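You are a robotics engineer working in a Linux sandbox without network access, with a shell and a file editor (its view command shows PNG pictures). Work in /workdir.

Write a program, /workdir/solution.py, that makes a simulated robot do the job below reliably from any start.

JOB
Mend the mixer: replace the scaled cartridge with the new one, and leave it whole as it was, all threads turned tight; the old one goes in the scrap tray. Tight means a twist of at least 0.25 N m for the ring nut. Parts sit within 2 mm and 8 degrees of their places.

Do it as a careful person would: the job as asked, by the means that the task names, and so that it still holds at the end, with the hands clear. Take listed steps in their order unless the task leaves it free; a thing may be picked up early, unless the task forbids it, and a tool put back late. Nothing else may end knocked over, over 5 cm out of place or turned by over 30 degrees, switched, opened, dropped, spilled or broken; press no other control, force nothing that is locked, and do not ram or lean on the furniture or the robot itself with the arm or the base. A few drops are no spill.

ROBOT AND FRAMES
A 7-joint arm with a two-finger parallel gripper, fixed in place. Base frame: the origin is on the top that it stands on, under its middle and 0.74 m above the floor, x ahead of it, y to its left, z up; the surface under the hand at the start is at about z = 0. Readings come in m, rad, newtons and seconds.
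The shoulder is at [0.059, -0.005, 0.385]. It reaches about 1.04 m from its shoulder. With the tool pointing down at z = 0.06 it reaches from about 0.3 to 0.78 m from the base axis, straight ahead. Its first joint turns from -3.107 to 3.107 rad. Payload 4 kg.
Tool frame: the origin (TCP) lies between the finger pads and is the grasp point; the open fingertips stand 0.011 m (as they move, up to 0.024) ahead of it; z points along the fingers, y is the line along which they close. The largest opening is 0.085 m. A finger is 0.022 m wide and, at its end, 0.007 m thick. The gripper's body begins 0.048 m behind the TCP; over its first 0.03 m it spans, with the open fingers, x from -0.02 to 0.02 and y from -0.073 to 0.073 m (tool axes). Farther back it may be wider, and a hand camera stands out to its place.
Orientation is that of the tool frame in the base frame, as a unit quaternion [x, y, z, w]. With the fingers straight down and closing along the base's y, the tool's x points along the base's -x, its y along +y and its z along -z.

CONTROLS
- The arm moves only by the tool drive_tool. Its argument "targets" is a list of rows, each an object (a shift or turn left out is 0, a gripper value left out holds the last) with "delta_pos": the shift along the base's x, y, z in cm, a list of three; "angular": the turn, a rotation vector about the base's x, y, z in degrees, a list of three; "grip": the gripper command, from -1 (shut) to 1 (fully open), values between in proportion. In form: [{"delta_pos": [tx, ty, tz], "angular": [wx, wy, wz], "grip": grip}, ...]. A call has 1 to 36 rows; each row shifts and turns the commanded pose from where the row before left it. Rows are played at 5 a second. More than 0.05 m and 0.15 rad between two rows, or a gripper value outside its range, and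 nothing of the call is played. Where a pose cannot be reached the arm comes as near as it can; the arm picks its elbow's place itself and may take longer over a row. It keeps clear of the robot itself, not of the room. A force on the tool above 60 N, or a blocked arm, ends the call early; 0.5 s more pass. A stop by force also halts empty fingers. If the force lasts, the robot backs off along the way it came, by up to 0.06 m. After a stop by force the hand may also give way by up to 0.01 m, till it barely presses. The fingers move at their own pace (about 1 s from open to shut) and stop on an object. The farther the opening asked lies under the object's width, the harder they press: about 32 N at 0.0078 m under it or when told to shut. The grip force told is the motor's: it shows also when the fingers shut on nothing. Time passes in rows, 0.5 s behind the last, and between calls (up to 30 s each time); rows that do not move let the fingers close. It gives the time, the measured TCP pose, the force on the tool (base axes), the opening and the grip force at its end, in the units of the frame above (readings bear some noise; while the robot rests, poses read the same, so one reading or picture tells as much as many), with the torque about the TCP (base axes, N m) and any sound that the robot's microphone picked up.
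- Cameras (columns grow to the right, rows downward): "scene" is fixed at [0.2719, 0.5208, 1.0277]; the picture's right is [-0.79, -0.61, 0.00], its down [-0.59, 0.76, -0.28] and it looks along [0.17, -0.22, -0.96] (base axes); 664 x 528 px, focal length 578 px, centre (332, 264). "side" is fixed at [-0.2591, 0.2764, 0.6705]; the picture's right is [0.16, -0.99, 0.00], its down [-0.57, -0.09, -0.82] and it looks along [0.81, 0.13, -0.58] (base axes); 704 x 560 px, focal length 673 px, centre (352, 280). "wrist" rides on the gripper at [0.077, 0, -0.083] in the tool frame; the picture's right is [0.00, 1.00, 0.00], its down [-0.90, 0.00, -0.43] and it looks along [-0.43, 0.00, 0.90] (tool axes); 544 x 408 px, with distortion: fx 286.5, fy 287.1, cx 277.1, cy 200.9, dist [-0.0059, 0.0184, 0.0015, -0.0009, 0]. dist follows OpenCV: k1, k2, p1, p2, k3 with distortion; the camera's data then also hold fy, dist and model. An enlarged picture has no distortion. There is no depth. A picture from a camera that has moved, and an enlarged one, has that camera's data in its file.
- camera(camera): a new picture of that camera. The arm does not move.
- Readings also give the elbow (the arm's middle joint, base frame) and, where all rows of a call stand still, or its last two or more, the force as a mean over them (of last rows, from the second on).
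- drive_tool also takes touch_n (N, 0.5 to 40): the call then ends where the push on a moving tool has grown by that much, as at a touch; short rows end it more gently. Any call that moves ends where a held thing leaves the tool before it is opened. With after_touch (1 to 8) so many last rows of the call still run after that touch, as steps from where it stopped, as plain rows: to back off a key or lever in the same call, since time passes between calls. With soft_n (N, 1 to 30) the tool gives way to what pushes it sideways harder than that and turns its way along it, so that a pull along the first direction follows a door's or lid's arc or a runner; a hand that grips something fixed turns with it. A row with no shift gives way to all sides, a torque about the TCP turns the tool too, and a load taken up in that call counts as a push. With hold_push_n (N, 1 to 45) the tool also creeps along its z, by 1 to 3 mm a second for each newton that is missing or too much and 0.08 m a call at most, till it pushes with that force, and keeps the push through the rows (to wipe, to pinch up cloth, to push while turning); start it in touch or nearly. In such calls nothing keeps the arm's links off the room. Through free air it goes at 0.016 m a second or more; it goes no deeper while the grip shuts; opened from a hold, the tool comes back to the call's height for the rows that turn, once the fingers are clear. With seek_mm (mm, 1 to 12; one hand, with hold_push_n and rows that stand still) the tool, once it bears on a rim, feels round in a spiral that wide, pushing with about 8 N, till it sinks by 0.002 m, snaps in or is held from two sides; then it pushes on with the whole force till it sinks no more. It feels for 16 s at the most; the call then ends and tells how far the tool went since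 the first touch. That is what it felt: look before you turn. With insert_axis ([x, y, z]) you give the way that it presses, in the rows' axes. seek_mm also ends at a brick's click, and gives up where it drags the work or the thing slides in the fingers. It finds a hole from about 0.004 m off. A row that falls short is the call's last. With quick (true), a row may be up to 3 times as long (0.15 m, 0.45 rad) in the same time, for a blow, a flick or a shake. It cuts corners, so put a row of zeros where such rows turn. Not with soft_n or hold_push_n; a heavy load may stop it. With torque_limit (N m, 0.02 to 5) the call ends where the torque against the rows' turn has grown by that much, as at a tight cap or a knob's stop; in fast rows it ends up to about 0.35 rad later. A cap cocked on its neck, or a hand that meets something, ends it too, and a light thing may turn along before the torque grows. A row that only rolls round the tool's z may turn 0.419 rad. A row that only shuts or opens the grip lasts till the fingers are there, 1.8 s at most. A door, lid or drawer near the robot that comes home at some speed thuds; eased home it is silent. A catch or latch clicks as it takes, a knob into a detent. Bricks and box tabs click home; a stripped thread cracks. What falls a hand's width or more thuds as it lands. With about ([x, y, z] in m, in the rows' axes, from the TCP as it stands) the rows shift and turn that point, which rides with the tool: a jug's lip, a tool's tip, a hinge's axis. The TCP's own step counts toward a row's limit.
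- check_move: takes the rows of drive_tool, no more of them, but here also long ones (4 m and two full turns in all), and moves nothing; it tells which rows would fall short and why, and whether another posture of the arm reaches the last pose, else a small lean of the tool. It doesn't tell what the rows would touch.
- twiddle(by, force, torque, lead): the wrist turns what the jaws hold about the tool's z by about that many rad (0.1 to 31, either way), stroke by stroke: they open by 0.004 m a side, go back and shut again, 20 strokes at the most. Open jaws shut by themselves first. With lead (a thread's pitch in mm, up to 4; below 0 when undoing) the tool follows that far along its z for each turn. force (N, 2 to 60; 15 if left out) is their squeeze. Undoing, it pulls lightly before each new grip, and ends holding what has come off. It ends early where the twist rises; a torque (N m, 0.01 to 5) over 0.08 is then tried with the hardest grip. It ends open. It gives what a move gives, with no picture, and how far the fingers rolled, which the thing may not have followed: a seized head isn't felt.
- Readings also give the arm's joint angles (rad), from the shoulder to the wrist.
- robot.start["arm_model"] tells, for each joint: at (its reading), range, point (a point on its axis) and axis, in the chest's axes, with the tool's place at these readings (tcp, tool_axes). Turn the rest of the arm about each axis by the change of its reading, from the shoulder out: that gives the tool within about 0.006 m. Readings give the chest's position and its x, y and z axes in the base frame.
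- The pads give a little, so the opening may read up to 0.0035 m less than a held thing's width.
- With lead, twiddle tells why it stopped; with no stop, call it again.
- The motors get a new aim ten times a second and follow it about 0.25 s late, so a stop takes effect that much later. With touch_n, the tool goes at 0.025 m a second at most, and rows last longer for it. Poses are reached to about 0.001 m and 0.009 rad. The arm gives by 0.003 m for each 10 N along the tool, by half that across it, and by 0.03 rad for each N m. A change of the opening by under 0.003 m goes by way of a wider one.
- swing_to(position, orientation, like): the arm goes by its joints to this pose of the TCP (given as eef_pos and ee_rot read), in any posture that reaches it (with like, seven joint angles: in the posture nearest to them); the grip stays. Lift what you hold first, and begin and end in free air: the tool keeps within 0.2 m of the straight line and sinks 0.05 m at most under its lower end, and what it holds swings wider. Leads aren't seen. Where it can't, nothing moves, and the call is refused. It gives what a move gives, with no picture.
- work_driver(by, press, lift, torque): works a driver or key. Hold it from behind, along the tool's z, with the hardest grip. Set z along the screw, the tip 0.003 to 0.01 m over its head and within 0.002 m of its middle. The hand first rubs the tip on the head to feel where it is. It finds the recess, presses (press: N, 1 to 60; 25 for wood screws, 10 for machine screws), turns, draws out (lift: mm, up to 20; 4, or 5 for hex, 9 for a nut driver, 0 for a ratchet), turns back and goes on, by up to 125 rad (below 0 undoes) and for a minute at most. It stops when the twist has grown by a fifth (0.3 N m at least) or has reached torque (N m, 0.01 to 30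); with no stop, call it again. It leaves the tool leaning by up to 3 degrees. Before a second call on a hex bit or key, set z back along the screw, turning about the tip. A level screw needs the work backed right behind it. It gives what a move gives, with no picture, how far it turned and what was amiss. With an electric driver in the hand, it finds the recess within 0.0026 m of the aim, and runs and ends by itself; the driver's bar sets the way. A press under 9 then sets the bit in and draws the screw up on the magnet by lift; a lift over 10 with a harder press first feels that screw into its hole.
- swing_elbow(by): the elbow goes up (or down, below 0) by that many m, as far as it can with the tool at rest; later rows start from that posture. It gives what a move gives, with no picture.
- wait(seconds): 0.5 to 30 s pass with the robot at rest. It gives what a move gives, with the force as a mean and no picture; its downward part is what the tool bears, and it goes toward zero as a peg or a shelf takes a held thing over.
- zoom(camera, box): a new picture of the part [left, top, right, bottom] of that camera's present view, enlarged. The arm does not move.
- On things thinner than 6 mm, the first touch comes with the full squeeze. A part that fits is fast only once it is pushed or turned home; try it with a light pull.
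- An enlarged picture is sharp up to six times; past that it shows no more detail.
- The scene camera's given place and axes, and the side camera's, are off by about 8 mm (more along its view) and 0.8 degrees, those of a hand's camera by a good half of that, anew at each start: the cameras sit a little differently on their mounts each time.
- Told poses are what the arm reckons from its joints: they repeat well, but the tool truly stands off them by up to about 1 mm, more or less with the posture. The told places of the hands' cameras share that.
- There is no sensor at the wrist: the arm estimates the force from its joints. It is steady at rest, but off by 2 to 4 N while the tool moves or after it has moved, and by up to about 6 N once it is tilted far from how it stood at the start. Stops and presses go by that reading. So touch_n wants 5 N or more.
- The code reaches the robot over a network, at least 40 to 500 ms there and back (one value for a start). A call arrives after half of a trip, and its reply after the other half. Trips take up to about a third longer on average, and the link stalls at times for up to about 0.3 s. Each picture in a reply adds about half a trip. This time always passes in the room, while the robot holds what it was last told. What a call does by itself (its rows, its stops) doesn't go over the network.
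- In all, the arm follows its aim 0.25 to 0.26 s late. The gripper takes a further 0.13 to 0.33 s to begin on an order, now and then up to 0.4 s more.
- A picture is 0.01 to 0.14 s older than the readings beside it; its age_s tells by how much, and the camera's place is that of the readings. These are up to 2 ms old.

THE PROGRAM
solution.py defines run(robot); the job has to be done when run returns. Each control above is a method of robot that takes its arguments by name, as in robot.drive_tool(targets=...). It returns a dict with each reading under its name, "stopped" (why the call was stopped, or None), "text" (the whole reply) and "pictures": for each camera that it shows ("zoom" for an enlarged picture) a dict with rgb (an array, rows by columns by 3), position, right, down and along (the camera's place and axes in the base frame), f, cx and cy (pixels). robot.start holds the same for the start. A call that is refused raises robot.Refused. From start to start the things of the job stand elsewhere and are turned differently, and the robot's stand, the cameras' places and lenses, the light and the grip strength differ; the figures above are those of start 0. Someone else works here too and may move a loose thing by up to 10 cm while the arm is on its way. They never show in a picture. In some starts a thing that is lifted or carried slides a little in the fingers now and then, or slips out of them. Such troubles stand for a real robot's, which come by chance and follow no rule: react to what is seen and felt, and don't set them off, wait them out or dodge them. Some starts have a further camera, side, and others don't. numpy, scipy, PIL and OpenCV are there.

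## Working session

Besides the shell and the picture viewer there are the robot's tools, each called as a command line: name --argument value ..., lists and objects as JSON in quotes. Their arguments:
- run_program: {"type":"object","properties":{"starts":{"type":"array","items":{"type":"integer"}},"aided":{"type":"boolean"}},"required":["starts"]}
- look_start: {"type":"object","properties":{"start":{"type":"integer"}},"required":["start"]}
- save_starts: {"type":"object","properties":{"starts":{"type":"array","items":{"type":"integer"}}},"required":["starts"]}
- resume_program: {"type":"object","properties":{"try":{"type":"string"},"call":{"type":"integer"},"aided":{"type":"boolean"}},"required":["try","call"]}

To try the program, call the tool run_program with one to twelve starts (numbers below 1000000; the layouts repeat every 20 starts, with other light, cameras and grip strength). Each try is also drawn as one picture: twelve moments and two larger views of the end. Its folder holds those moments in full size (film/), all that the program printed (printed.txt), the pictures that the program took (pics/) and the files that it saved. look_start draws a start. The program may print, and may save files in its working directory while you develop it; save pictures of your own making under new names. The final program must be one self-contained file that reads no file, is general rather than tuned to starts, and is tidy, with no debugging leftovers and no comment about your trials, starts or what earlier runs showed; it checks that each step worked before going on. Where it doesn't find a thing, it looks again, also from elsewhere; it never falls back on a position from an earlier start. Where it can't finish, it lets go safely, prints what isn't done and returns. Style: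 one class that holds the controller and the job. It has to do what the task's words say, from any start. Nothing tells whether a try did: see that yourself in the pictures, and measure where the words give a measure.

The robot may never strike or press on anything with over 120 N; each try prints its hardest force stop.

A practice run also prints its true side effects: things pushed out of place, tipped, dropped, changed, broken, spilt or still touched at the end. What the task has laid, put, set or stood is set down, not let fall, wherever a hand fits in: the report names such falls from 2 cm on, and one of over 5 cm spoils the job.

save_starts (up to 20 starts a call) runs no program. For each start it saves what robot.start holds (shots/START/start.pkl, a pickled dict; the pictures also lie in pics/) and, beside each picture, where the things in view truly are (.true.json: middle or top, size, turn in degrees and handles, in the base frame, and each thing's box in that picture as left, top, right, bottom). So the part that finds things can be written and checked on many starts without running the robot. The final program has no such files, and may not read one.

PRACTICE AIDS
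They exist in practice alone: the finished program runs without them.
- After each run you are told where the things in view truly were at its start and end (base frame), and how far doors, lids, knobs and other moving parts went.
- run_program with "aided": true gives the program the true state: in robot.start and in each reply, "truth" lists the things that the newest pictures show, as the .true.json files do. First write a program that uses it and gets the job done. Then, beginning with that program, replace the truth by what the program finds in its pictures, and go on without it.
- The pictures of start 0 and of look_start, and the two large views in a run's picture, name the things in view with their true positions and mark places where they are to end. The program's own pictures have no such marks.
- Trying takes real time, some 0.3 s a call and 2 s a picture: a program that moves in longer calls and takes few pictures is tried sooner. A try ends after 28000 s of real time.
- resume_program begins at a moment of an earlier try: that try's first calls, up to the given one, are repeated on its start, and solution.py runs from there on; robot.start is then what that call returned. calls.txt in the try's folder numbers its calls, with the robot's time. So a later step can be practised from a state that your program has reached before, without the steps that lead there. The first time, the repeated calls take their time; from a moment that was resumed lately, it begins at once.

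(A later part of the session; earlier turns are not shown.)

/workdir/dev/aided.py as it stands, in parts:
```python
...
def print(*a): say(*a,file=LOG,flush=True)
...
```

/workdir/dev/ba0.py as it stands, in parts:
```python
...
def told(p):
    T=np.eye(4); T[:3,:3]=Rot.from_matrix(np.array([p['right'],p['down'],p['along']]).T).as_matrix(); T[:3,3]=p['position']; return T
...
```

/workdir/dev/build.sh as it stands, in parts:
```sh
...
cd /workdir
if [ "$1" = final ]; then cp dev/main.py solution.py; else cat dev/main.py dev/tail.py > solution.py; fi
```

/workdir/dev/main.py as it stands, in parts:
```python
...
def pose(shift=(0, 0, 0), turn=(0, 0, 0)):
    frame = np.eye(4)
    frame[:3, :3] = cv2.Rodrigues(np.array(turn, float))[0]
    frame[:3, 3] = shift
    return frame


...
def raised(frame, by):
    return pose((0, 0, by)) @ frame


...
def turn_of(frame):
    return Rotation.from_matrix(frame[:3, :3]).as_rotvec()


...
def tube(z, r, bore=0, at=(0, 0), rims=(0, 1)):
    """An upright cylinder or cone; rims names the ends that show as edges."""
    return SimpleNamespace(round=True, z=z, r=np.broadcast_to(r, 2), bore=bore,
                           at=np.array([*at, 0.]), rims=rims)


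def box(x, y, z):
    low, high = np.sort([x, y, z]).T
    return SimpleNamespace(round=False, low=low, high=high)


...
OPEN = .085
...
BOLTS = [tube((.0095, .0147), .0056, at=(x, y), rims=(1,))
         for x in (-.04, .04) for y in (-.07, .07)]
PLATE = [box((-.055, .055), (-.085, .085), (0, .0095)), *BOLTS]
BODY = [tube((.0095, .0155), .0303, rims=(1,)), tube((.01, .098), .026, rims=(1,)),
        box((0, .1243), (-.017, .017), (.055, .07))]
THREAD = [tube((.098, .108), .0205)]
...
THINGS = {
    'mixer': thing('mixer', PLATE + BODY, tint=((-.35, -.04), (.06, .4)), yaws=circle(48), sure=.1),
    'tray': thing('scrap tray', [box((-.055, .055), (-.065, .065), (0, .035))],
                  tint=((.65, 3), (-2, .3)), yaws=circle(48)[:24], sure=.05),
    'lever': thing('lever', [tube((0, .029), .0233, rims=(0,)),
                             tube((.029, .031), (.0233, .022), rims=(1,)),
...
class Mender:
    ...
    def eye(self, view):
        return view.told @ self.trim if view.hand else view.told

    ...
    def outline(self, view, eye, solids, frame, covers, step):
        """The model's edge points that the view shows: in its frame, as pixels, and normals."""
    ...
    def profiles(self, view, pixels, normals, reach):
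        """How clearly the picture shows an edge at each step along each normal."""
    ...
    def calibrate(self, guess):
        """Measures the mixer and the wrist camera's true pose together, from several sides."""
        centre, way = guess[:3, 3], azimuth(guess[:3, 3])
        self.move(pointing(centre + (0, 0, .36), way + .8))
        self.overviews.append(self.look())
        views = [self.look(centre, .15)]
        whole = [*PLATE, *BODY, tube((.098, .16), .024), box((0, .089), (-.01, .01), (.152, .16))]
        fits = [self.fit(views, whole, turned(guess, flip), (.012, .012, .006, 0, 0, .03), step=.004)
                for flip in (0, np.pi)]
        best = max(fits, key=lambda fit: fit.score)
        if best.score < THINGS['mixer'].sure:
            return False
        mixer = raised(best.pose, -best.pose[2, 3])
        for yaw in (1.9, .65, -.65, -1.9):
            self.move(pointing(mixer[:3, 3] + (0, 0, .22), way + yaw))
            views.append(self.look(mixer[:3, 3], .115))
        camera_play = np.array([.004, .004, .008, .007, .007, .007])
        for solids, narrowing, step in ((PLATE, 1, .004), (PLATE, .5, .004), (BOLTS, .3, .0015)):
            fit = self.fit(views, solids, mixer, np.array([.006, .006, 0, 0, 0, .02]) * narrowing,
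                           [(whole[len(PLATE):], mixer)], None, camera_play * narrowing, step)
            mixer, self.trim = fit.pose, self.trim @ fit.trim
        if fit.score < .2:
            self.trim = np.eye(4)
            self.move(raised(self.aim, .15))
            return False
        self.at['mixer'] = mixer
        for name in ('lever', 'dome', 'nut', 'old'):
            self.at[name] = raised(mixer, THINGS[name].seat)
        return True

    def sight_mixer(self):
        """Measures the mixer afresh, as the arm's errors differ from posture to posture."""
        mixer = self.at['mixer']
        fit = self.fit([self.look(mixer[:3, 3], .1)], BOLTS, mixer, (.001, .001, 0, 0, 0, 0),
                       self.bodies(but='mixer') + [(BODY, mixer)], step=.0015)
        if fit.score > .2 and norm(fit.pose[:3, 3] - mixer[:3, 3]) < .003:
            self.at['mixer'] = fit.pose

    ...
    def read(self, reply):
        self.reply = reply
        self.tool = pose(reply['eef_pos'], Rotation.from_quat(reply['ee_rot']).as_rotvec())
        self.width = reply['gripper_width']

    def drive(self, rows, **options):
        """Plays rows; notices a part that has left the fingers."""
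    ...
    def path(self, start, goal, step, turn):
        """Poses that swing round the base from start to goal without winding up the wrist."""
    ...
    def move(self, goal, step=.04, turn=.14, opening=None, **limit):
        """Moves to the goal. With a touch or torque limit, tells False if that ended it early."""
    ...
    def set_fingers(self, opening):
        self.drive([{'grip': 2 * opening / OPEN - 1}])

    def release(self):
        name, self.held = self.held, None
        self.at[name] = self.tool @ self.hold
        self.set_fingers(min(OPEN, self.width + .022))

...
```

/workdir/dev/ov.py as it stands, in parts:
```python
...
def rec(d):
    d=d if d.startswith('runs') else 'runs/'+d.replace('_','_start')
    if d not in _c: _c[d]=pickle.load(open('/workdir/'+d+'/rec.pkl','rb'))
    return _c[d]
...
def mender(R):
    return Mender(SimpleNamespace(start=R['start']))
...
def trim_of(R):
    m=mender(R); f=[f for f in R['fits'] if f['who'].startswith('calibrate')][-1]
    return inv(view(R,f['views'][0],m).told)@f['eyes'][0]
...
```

View /workdir/pics/a.png

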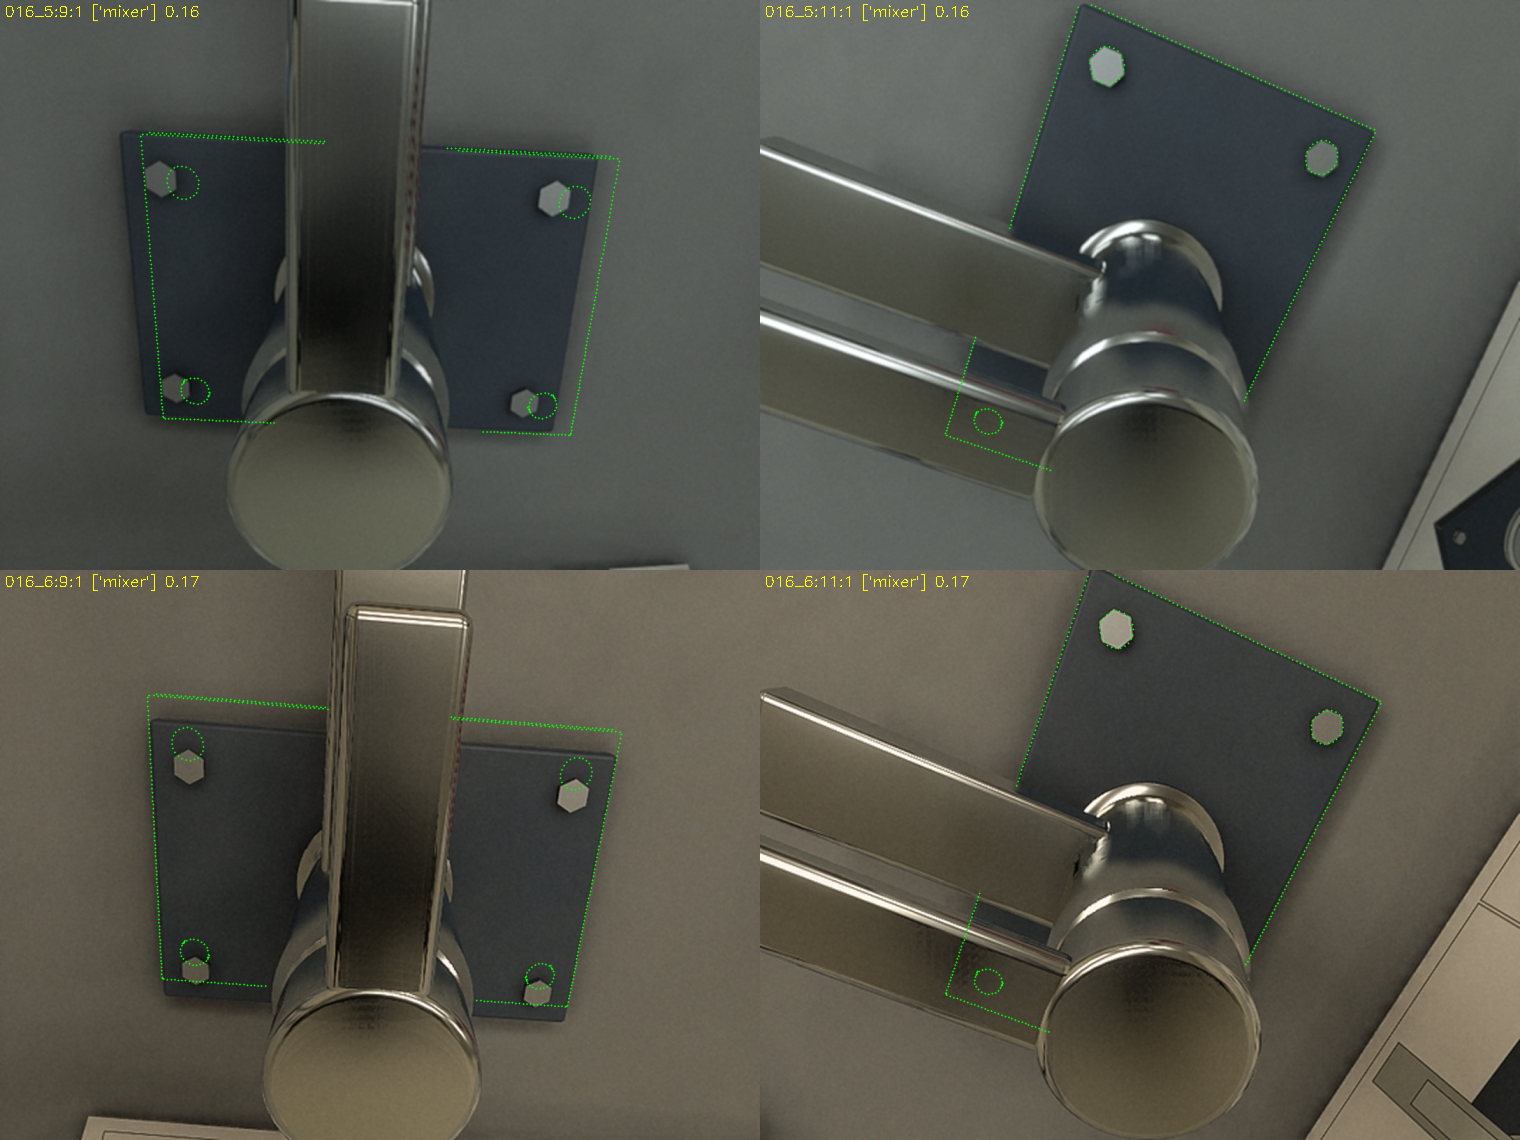

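```bash
cd /workdir; python - <<'E'
s=open('dev/main.py').read()
old=s[s.index("        camera_play = np.array([.004, .004, .008, .007, .007, .007])"):s.index("    def sight_mixer(")]
new='''        fit = self.triangulate(views, mixer, [(whole[len(PLATE):], mixer)])
        if fit.score < .28:
            self.trim = np.eye(4)
            self.move(raised(self.aim, .15))
            return False
        self.at['mixer'] = fit.pose
        for name in ('lever', 'dome', 'nut', 'old'):
            self.at[name] = raised(fit.pose, THINGS[name].seat)
        return True

    def triangulate(self, views, mixer, covers):
        """Finds the camera's trim and the mixer's pose with which all views agree."""
        seen = [self.fit([view], PLATE, mixer, (.008, .008, .006, 0, 0, .02), covers, step=.004)
                for view in views]
        terms = np.vstack([np.c_[-view.told[:3, :3], np.eye(3, 2)] for view in views])
        solved = np.linalg.lstsq(terms, np.ravel([fit.pose[:3, 3] for fit in seen]), rcond=None)[0]
        self.trim = pose(solved[:3])
        mixer = pose((*solved[3:], 0), turn_of(max(seen, key=lambda fit: fit.score).pose))
        play, camera_play = np.array([.002, .002, 0, 0, 0, .01]), np.repeat([.002, .005], 3)
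        for solids, narrowing, step in ((PLATE, 1, .004), (PLATE, 1, .004), (BOLTS, .6, .0015)):
            fit = self.fit(views, solids, mixer, play * narrowing, covers, None,
                           camera_play * narrowing, step)
            mixer, self.trim = fit.pose, self.trim @ fit.trim
        return fit

'''
s=s.replace(old,new)
s=s.replace("self.drive([{'grip': 2 * opening / OPEN - 1}])","self.drive([{'grip': min(1, 2 * opening / OPEN - 1)}])")
s=s.replace("self.set_fingers(min(OPEN, self.width + .022))","self.set_fingers(self.width + .022)")
open('dev/main.py','w').write(s)
E
cat > dev/t_tri.py <<'E'
import sys,glob; sys.path.insert(0,'/workdir/dev')
from ov import *
np.set_printoptions(precision=4,suppress=True,linewidth=200)
for d in sorted(glob.glob('runs/01[56]_start*')):
    R=rec(d); m=mender(R)
    F=[f for f in R['fits'] if f['who'].startswith('calibrate')]
    g=max(F[:2],key=lambda f:f['score'])['pose']; g=raised(g,-g[2,3])
    V=[view(R,n,m) for n in F[2]['views']]
    f=m.triangulate(V,g,F[2]['covers'])
    print(d,'%.3f'%f.score,'old %.3f'%F[4]['score'],f.pose[:2,3],F[-1]['pose'][:2,3],(m.trim[:3,3]*1000).round(1),np.degrees(turn_of(m.trim)).round(2))
E
OMP_NUM_THREADS=1 python dev/t_tri.py; python dev/ov.py pics/a.png 3 600 016_7:177 016_8:175 016_9:219 016_8:111 016_10:127 016_7:123
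```

```text
runs/015_start1 0.418 old 0.432 [ 0.449  -0.0399] [ 0.4488 -0.0398] [-2.4  3.1  7.2] [0. 0. 0.]
runs/016_start0 0.419 old 0.416 [0.4523 0.3256] [0.4524 0.3255] [ 1.  -1.1  6.2] [0.16 0.2  0.15]
runs/016_start10 0.417 old 0.432 [ 0.4997 -0.0904] [ 0.4997 -0.0904] [  1.8  -1.  -13.7] [ 0.12 -0.18 -0.09]
runs/016_start11 0.414 old 0.423 [ 0.4499 -0.0899] [ 0.4498 -0.0899] [-5.2  0.   5. ] [-0.17  0.08  0.03]
runs/016_start12 0.430 old 0.432 [ 0.5504 -0.0402] [ 0.5504 -0.0401] [ 1.8  3.6 -5.6] [ 0.2  -0.02 -0.03]
runs/016_start2 0.413 old 0.418 [ 0.0091 -0.4004] [ 0.0092 -0.4004] [ 5.1 -1.8 11.8] [ 0.23 -0.36 -0.19]
runs/016_start3 0.415 old 0.419 [ 0.4997 -0.041 ] [ 0.4997 -0.0411] [ 0.6  2.1 -1. ] [0.18 0.03 0.08]
runs/016_start4 0.420 old 0.420 [0.4997 0.01  ] [0.4997 0.0098] [-4.3  5.  -4.1] [0. 0. 0.]
runs/016_start5 0.418 old 0.198 [ 0.3258 -0.4527] [ 0.3318 -0.4529] [2.8 3.  8.7] [-0.14  0.14  0.12]
runs/016_start6 0.420 old 0.181 [ 0.5501 -0.14  ] [ 0.5501 -0.14  ] [ 6.7 -1.4  3.8] [0.2  0.09 0.08]
runs/016_start7 0.435 old 0.438 [ 0.4658 -0.1699] [ 0.4659 -0.1699] [-0.7 -2.1 12.1] [-0.01  0.02  0.01]
runs/016_start8 0.417 old 0.425 [0.21  0.549] [0.21   0.5491] [-0.8 -0.5 -3.1] [0.56 0.58 0.29]
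runs/016_start9 0.440 old 0.435 [0.5499 0.0603] [0.55   0.0603] [-3.8 -0.7 -2.6] [-0.21 -0.08 -0.02]
```

View /workdir/pics/a.png

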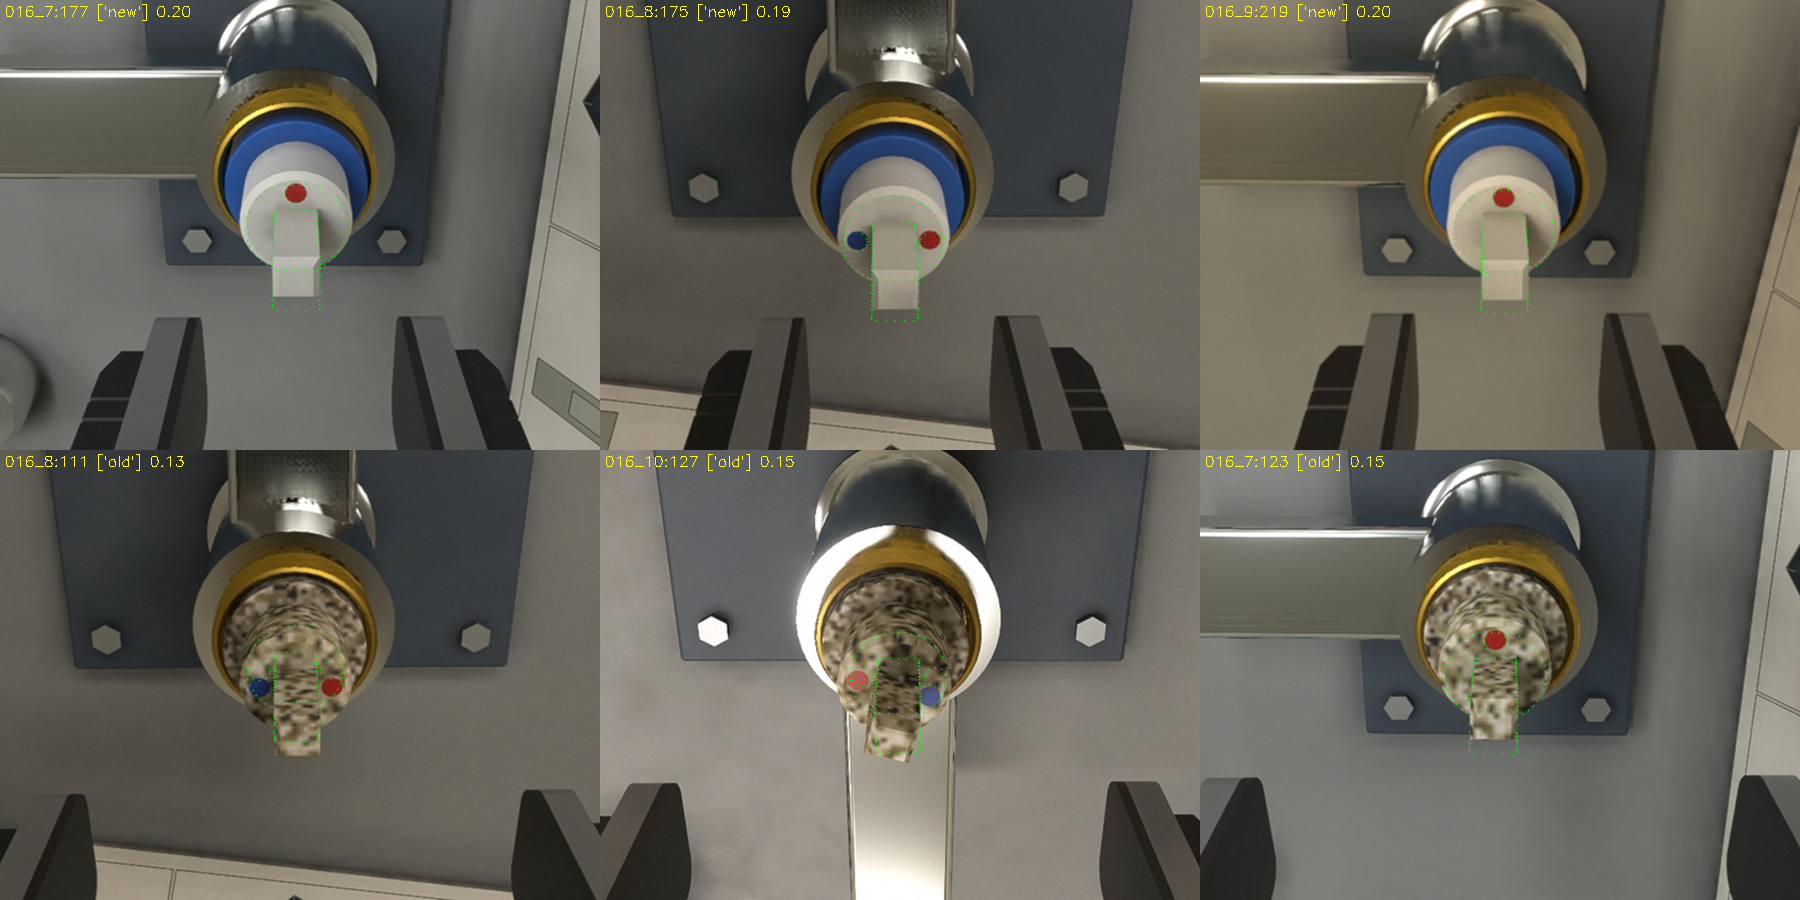

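```bash
cd /workdir; cat > dev/t_cart.py <<'E'
import sys,glob; sys.path.insert(0,'/workdir/dev')
from ov import *
np.set_printoptions(precision=4,suppress=True,linewidth=200)
D=[]
for d in sorted(glob.glob('runs/01[56]_start*')):
    R=rec(d); m=mender(R); mixer=None; k=0
    for f in R['fits']:
        if f['who'].startswith('sight_mixer'): mixer=f['pose']
        if f['name']==['new'] and f['who'].startswith('inspect<put_on') and k<2:
            k+=1; P=f['pose'].copy(); P=pose((*P[:2,3],.075),turn_of(mixer)); D.append((m,view(R,f['views'][0],m),f['eyes'][0],P,'mixer'))
        if f['name']==['new'] and f['who'].startswith('confirm') and sum(x[0] is m and x[4]=='table' for x in D)<2:
            D.append((m,view(R,f['views'][0],m),f['eyes'][0],f['pose'],'table'))
print(len(D))
def sc(solids,idx,where):
    out=[]
    for m,v,eye,P,w in D:
        if w!=where: continue
        pts,px,nr=m.outline(v,eye,solids,P,(),.001)
        keep=idx(pts)
        if keep.sum()>2: out.append(m.profiles(v,px[keep],nr[keep],2)[:,1:4].mean())
    return np.mean(out) if out else 0
for where in ('mixer','table'):
    print(where,'dots')
    zs=np.arange(.0555,.0615,.0005)
    best=[]
    for y in (.0082,.0086,.009):
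      for r in (.0022,.0025):
        for z in zs[3:10]:
            S=[box((-.0045,.0045),(-.0045,.0045),(.05,.08))]+[tube((.05,z),r,at=(0,s*y),rims=(1,)) for s in (1,-1)]
            best.append((sc(S,lambda p:(abs(p[:,1])>.005)&(abs(p[:,2]-z)<1e-5),where),y,r,z))
    print(np.array(sorted(best)[::-1][:4]))
    best=[]
    for r in np.arange(.0105,.0135,.0005):
        for z in np.arange(.054,.060,.001):
            S=[box((-.0045,.0045),(-.0045,.0045),(.05,.08)),tube((.036,z),r,rims=(1,))]
            best.append((sc(S,lambda p:(np.hypot(p[:,0],p[:,1])>.01)&(abs(p[:,2]-z)<1e-5),where),r,z))
    print('rim',np.array(sorted(best)[::-1][:6]))
    best=[]
    for z in np.arange(.0785,.0815,.0005):
        S=[box((-.0045,.0045),(-.0045,.0045),(.05,z))]
        best.append((sc(S,lambda p:(abs(p[:,2]-z)<1e-5),where),z))
    print('top',np.array(sorted(best)[::-1][:3]))
    best=[]
    for z in np.arange(.033,.040,.0005):
        S=[tube((.004,z),.0176,rims=(1,)),tube((z,.058),.0126,rims=(0,))]
        best.append((sc(S,lambda p:(abs(p[:,2]-z)<1e-5),where),z))
    print('shoulder',np.array(sorted(best)[::-1][:3]))
E
OMP_NUM_THREADS=1 python dev/t_cart.py; grep -vE "FIT|LOOK" runs/016_start9/log.txt | sed -E 's/ q=\[[^]]*\]//' | awk '$1>=130 && $1<=196' | cut -c1-200
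```

```text
39
mixer dots
[[0.2469 0.0082 0.0022 0.057 ]
 [0.2152 0.0082 0.0022 0.0575]
 [0.2139 0.0082 0.0025 0.057 ]
 [0.2091 0.0086 0.0022 0.057 ]]
rim [[0.2247 0.0125 0.055 ]
 [0.2059 0.013  0.055 ]
 [0.2009 0.0125 0.054 ]
 [0.1827 0.0125 0.056 ]
 [0.1777 0.013  0.054 ]
 [0.1695 0.013  0.056 ]]
top [[0.1669 0.0785]
 [0.1386 0.079 ]
 [0.1234 0.0795]]
shoulder [[0.1845 0.0375]
 [0.1843 0.037 ]
 [0.1787 0.038 ]]
table dots
[[0.2722 0.0082 0.0022 0.057 ]
 [0.2709 0.0086 0.0022 0.057 ]
 [0.227  0.0082 0.0025 0.057 ]
 [0.2189 0.0086 0.0025 0.057 ]]
rim [[0.3561 0.0125 0.054 ]
 [0.2607 0.0125 0.055 ]
 [0.2563 0.013  0.054 ]
 [0.2208 0.013  0.055 ]
 [0.1537 0.0125 0.056 ]
 [0.142  0.013  0.056 ]]
top [[0.1341 0.0785]
 [0.1151 0.08  ]
 [0.115  0.079 ]]
shoulder [[0.3622 0.036 ]
 [0.3488 0.0355]
 [0.3469 0.0365]]
131 hop<lower<scrap t=216.7 p=[0.7992 0.0999 0.1882] psi=14.8 lean=11.2 F=[2.9, 0.2, 0.5] Tz=0.0 w=0.0089  
132 hop<lower<scrap t=217.5 p=[0.7981 0.0974 0.1882] psi=14.9 lean=11.1 F=[2.8, 0.9, 0.9] Tz=0.03 w=0.0089  
133 hop<lower<scrap t=218.5 p=[0.7988 0.0979 0.1346] psi=14.9 lean=11.2 F=[1.9, -0.2, -0.4] Tz=0.1 w=0.0089  
135 lower<scrap<logged t=221.0 p=[0.7975 0.0972 0.0953] psi=14.9 lean=12.1 F=[1.6, 0.2, 2.2] Tz=0.12 w=0.0089  
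136 lower<scrap<logged t=223.1 p=[0.7976 0.0974 0.0907] psi=14.9 lean=12.1 F=[1.6, -0.5, 1.4] Tz=0.11 w=0.0089 stopped in row 7: the force on the tool changed by as much as was asked; the commanded po
137 lower<scrap<logged t=224.6 p=[0.7973 0.097  0.0908] psi=14.9 lean=12.7 F=[2.2, 1.1, 1.9] Tz=0.04 w=0.0089 stopped in row 4: the force on the tool changed by as much as was asked; the commanded pos
138 lower<scrap<logged t=226.0 p=[0.7979 0.0973 0.0908] psi=14.9 lean=12.5 F=[1.0, 1.3, 1.4] Tz=-0.01 w=0.0089 stopped in row 4: the force on the tool changed by as much as was asked; the commanded po
139 hop<lower<let_go t=227.6 p=[0.7966 0.0975 0.1845] psi=15.3 lean=12.8 F=[1.2, 0.1, -0.1] Tz=0.0 w=0.0089  
140 hop<lower<let_go t=231.8 p=[0.2974 0.3587 0.1844] psi=45.1 lean=12.6 F=[2.1, 0.6, 1.8] Tz=0.08 w=0.0089  
141 hop<lower<let_go t=232.9 p=[0.2983 0.3584 0.124 ] psi=45.6 lean=12.7 F=[1.2, 0.5, 1.4] Tz=0.01 w=0.0089  
143 lower<let_go<<module> t=235.0 p=[0.2983 0.358  0.0954] psi=45.7 lean=14.0 F=[1.2, 0.3, 1.7] Tz=0.03 w=0.0089  
144 lower<let_go<<module> t=236.9 p=[0.2978 0.3586 0.087 ] psi=45.7 lean=14.0 F=[1.2, -0.4, 2.7] Tz=0.16 w=0.0089 stopped in row 6: the force on the tool changed by as much as was asked; the commanded
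145 set_fingers<release<lower t=238.3 p=[0.2978 0.3586 0.0869] psi=45.7 lean=14.0 F=[1.1, -0.3, 1.9] Tz=0.15 w=0.0307  
146 lower<let_go<<module> t=239.3 p=[0.2987 0.3582 0.1369] psi=45.7 lean=14.0 F=[1.4, -1.1, 1.6] Tz=0.05 w=0.0307  
147 set_fingers<let_go<<module> t=240.9 p=[0.2975 0.3577 0.137 ] psi=45.7 lean=14.0 F=[1.0, 0.0, 1.2] Tz=-0.02 w=0.07  
148 let_go<<module><_run_code t=242.4 p=[0.2982 0.3586 0.2005] psi=45.7 lean=14.0 F=[1.0, 0.3, 0.4] Tz=0.06 w=0.07  
149 hop<look_out<search t=243.2 p=[0.2972 0.3583 0.2096] psi=45.7 lean=14.0 F=[2.4, -1.2, 0.5] Tz=0.05 w=0.07  
150 hop<look_out<search t=244.2 p=[0.3    0.3599 0.2099] psi=45.6 lean=-0.2 F=[0.5, 0.5, -0.1] Tz=-0.03 w=0.07  
156 hop<pick<scrap t=247.6 p=[0.3001 0.3614 0.2096] psi=46.2 lean=11.6 F=[0.2, -1.5, 1.7] Tz=0.05 w=0.034  
157 hop<pick<scrap t=249.0 p=[0.2995 0.3612 0.1193] psi=46.2 lean=11.6 F=[3.7, -0.8, 2.7] Tz=0.1 w=0.034  
159 pick<scrap<logged t=251.4 p=[0.2992 0.3613 0.0844] psi=46.7 lean=11.6 F=[1.3, 0.1, 1.9] Tz=0.16 w=0.034  
161 set_fingers<take_hold<pick t=253.2 p=[0.2991 0.3615 0.0847] psi=47.2 lean=11.7 F=[1.7, -0.3, 1.1] Tz=0.13 w=0.0092  
162 pick<scrap<logged t=255.2 p=[0.2997 0.3613 0.1145] psi=47.1 lean=11.6 F=[0.8, -1.5, -1.9] Tz=0.07 w=0.0092  
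163 hop<scrap<logged t=256.3 p=[0.2998 0.3615 0.1884] psi=47.2 lean=11.7 F=[1.5, 1.4, -0.6] Tz=0.02 w=0.0092  
164 hop<scrap<logged t=261.4 p=[0.7984 0.0988 0.1888] psi=1.3 lean=11.5 F=[2.3, -1.6, 0.5] Tz=0.09 w=0.0092  
165 hop<scrap<logged t=262.9 p=[0.7991 0.0963 0.1593] psi=1.3 lean=11.5 F=[-0.2, 0.0, -0.5] Tz=-0.02 w=0.0092  
166 settle<hop<scrap t=264.5 p=[0.799  0.0978 0.158 ] psi=1.3 lean=11.5 F=[0.3, -0.6, 0.0] Tz=0.02 w=0.0092  
169 hop<scrap<logged t=266.3 p=[0.7994 0.0978 0.1881] psi=1.3 lean=11.5 F=[1.3, 0.0, 1.9] Tz=-0.03 w=0.0092  
170 hop<scrap<logged t=267.3 p=[0.8092 0.086  0.1878] psi=1.3 lean=11.4 F=[1.3, 0.8, 2.2] Tz=0.11 w=0.0092  
171 hop<scrap<logged t=268.9 p=[0.8099 0.0862 0.1587] psi=1.3 lean=11.4 F=[1.5, -0.4, 0.9] Tz=0.09 w=0.0092  
174 hop<scrap<logged t=270.7 p=[0.8091 0.0863 0.1887] psi=1.3 lean=11.4 F=[4.8, 1.1, 1.0] Tz=-0.03 w=0.0092  
175 hop<scrap<logged t=272.2 p=[0.7985 0.0989 0.188 ] psi=1.3 lean=11.4 F=[1.7, 0.0, 0.9] Tz=0.05 w=0.0092  
176 hop<scrap<logged t=273.2 p=[0.7985 0.099  0.1582] psi=1.4 lean=11.4 F=[0.8, -1.5, -0.3] Tz=-0.01 w=0.0092  
177 settle<hop<scrap t=274.0 p=[0.7992 0.0977 0.1584] psi=1.3 lean=11.9 F=[0.9, -0.8, -0.9] Tz=0.04 w=0.0092  
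180 hop<scrap<logged t=275.9 p=[0.7995 0.0975 0.1883] psi=1.3 lean=11.9 F=[1.7, 1.6, -0.2] Tz=-0.03 w=0.0092  
181 hop<scrap<logged t=276.8 p=[0.8093 0.0865 0.1877] psi=1.4 lean=11.9 F=[-0.6, -0.9, 0.7] Tz=0.03 w=0.0089  
182 hop<scrap<logged t=278.3 p=[0.81   0.0855 0.159 ] psi=1.3 lean=11.9 F=[0.4, -0.6, 0.9] Tz=-0.08 w=0.0089  
185 hop<lower<scrap t=280.1 p=[0.8096 0.086  0.1885] psi=1.3 lean=11.8 F=[3.3, 0.7, -1.6] Tz=-0.05 w=0.0089  
186 hop<lower<scrap t=280.9 p=[0.7999 0.0967 0.1884] psi=1.1 lean=11.9 F=[2.3, -0.7, -0.7] Tz=-0.08 w=0.0089  
187 hop<lower<scrap t=282.6 p=[0.7997 0.0969 0.1334] psi=1.3 lean=11.9 F=[-0.4, 1.5, -0.5] Tz=-0.08 w=0.0089  
189 lower<scrap<logged t=285.0 p=[0.7999 0.0961 0.1002] psi=1.3 lean=11.7 F=[0.7, 1.0, 1.8] Tz=0.01 w=0.0089  
190 lower<scrap<logged t=287.5 p=[0.8001 0.0972 0.0888] psi=1.3 lean=11.7 F=[1.5, -0.2, 1.0] Tz=-0.01 w=0.0089 stopped in row 10: the force on the tool changed by as much as was asked; the commanded p
191 set_fingers<release<lower t=288.9 p=[0.8003 0.0969 0.0886] psi=1.3 lean=11.7 F=[1.2, 0.2, -0.2] Tz=-0.06 w=0.0307  
192 lower<scrap<logged t=290.7 p=[0.7996 0.0975 0.1379] psi=1.3 lean=11.7 F=[1.0, 0.8, -1.2] Tz=-0.07 w=0.0307  
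194 hop<look_out<search t=292.1 p=[0.7989 0.0974 0.2097] psi=1.4 lean=11.7 F=[2.2, -0.2, -1.7] Tz=0.01 w=0.0307  
195 hop<look_out<search t=295.2 p=[0.3762 0.1251 0.2097] psi=1.3 lean=0.5 F=[1.4, -0.5, -0.5] Tz=-0.02 w=0.0307  
```

```bash
cd /workdir; cat > dev/t_cart2.py <<'E'
import sys,glob; sys.path.insert(0,'/workdir/dev')
from ov import *
np.set_printoptions(precision=4,suppress=True,linewidth=200)
D=[]
for d in sorted(glob.glob('runs/01[56]_start*')):
    R=rec(d); m=mender(R); mixer=None; k=0
    for f in R['fits']:
        if f['who'].startswith('sight_mixer'): mixer=f['pose']
        if f['name']==['new'] and f['who'].startswith('inspect<put_on') and k<1:
            m.trim=trim_of(R); k+=1; D.append([m,view(R,f['views'][0],m),raised(mixer,.075),'mixer'])
        if f['name']==['new'] and f['who'].startswith('confirm') and sum(x[0] is m and x[3]=='table' for x in D)<3:
            m.trim=trim_of(R); D.append([m,view(R,f['views'][0],m),f['pose'],'table'])
p=dict(foot=.004,sh=.037,R=.0176,r=.0126,rim=.055,top=.0565,rt=.011,dz=.057,dy=.0083,dr=.0022,st=.0785,sw=.0045)
def model(p):
    return [tube((p['foot'],p['sh']),p['R']),tube((p['sh'],p['rim']),p['r']),tube((p['rim'],p['top']),(p['r'],p['rt']),rims=()),
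      box((-p['sw'],p['sw']),(-p['sw'],p['sw']),(p['top'],p['st']))]+[tube((.055,p['dz']),p['dr'],at=(0,s*p['dy']),rims=(1,)) for s in (1,-1)]
def total(p):
    S=model(p); out=[]
    for m,v,P,w in D:
        cov=[(BODY+THREAD,raised(P,-.075))] if w=='mixer' else []
        pts,px,nr=m.outline(v,m.eye(v),S,P,cov,.002)
        out.append(m.profiles(v,px,nr,2)[:,1:4].mean())
    return np.mean(out)
for it in range(3):
    S=model(p); sc=[]
    for x in D:
        m,v,P,w=x
        f=m.fit([v],S,P,(.001,.001,0,0,0,.02) if w=='table' else (.0002,.0002,0,0,0,.02),[(BODY+THREAD,raised(P,-.075))] if w=='mixer' else [])
        if w=='table' or it==0: x[2]=f.pose
        sc.append(f.score)
    print('fit',np.mean(sc),total(p))
    for k in p:
        c=[(total({**p,k:p[k]+d}),p[k]+d) for d in ((-.001,-.0004,0,.0004,.001) if k in('foot','sh','rim','top','dz','st') else (-.0002,0,.0002))]
        p[k]=round(max(c)[1],5)
    print(p,flush=True)
E
OMP_NUM_THREADS=1 timeout 550 python dev/t_cart2.py; grep -E "tray" runs/016_start9/log.txt | awk '{print $2}' | uniq | tr '\n' ' '; python dev/ov.py pics/a.png 3 600 016_9:168 016_9:173 016_9:22 016_8:121 016_8:126 016_11:17
```

```text
fit 0.31189206702662237 0.32749432
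{'foot': 0.005, 'sh': 0.037, 'R': 0.0176, 'r': 0.0126, 'rim': 0.055, 'top': 0.0565, 'rt': 0.011, 'dz': 0.0566, 'dy': 0.0081, 'dr': 0.0022, 'st': 0.0781, 'sw': 0.0045}
fit 0.3296378161989724 0.33985797
{'foot': 0.0054, 'sh': 0.037, 'R': 0.0176, 'r': 0.0126, 'rim': 0.055, 'top': 0.0565, 'rt': 0.011, 'dz': 0.0566, 'dy': 0.0081, 'dr': 0.0022, 'st': 0.0781, 'sw': 0.0045}
fit 0.32994222207554014 0.34019756
{'foot': 0.0054, 'sh': 0.037, 'R': 0.0176, 'r': 0.0126, 'rim': 0.055, 'top': 0.0565, 'rt': 0.011, 'dz': 0.0566, 'dy': 0.0081, 'dr': 0.0022, 'st': 0.0781, 'sw': 0.0045}
17 130 168 173 179 184 
```

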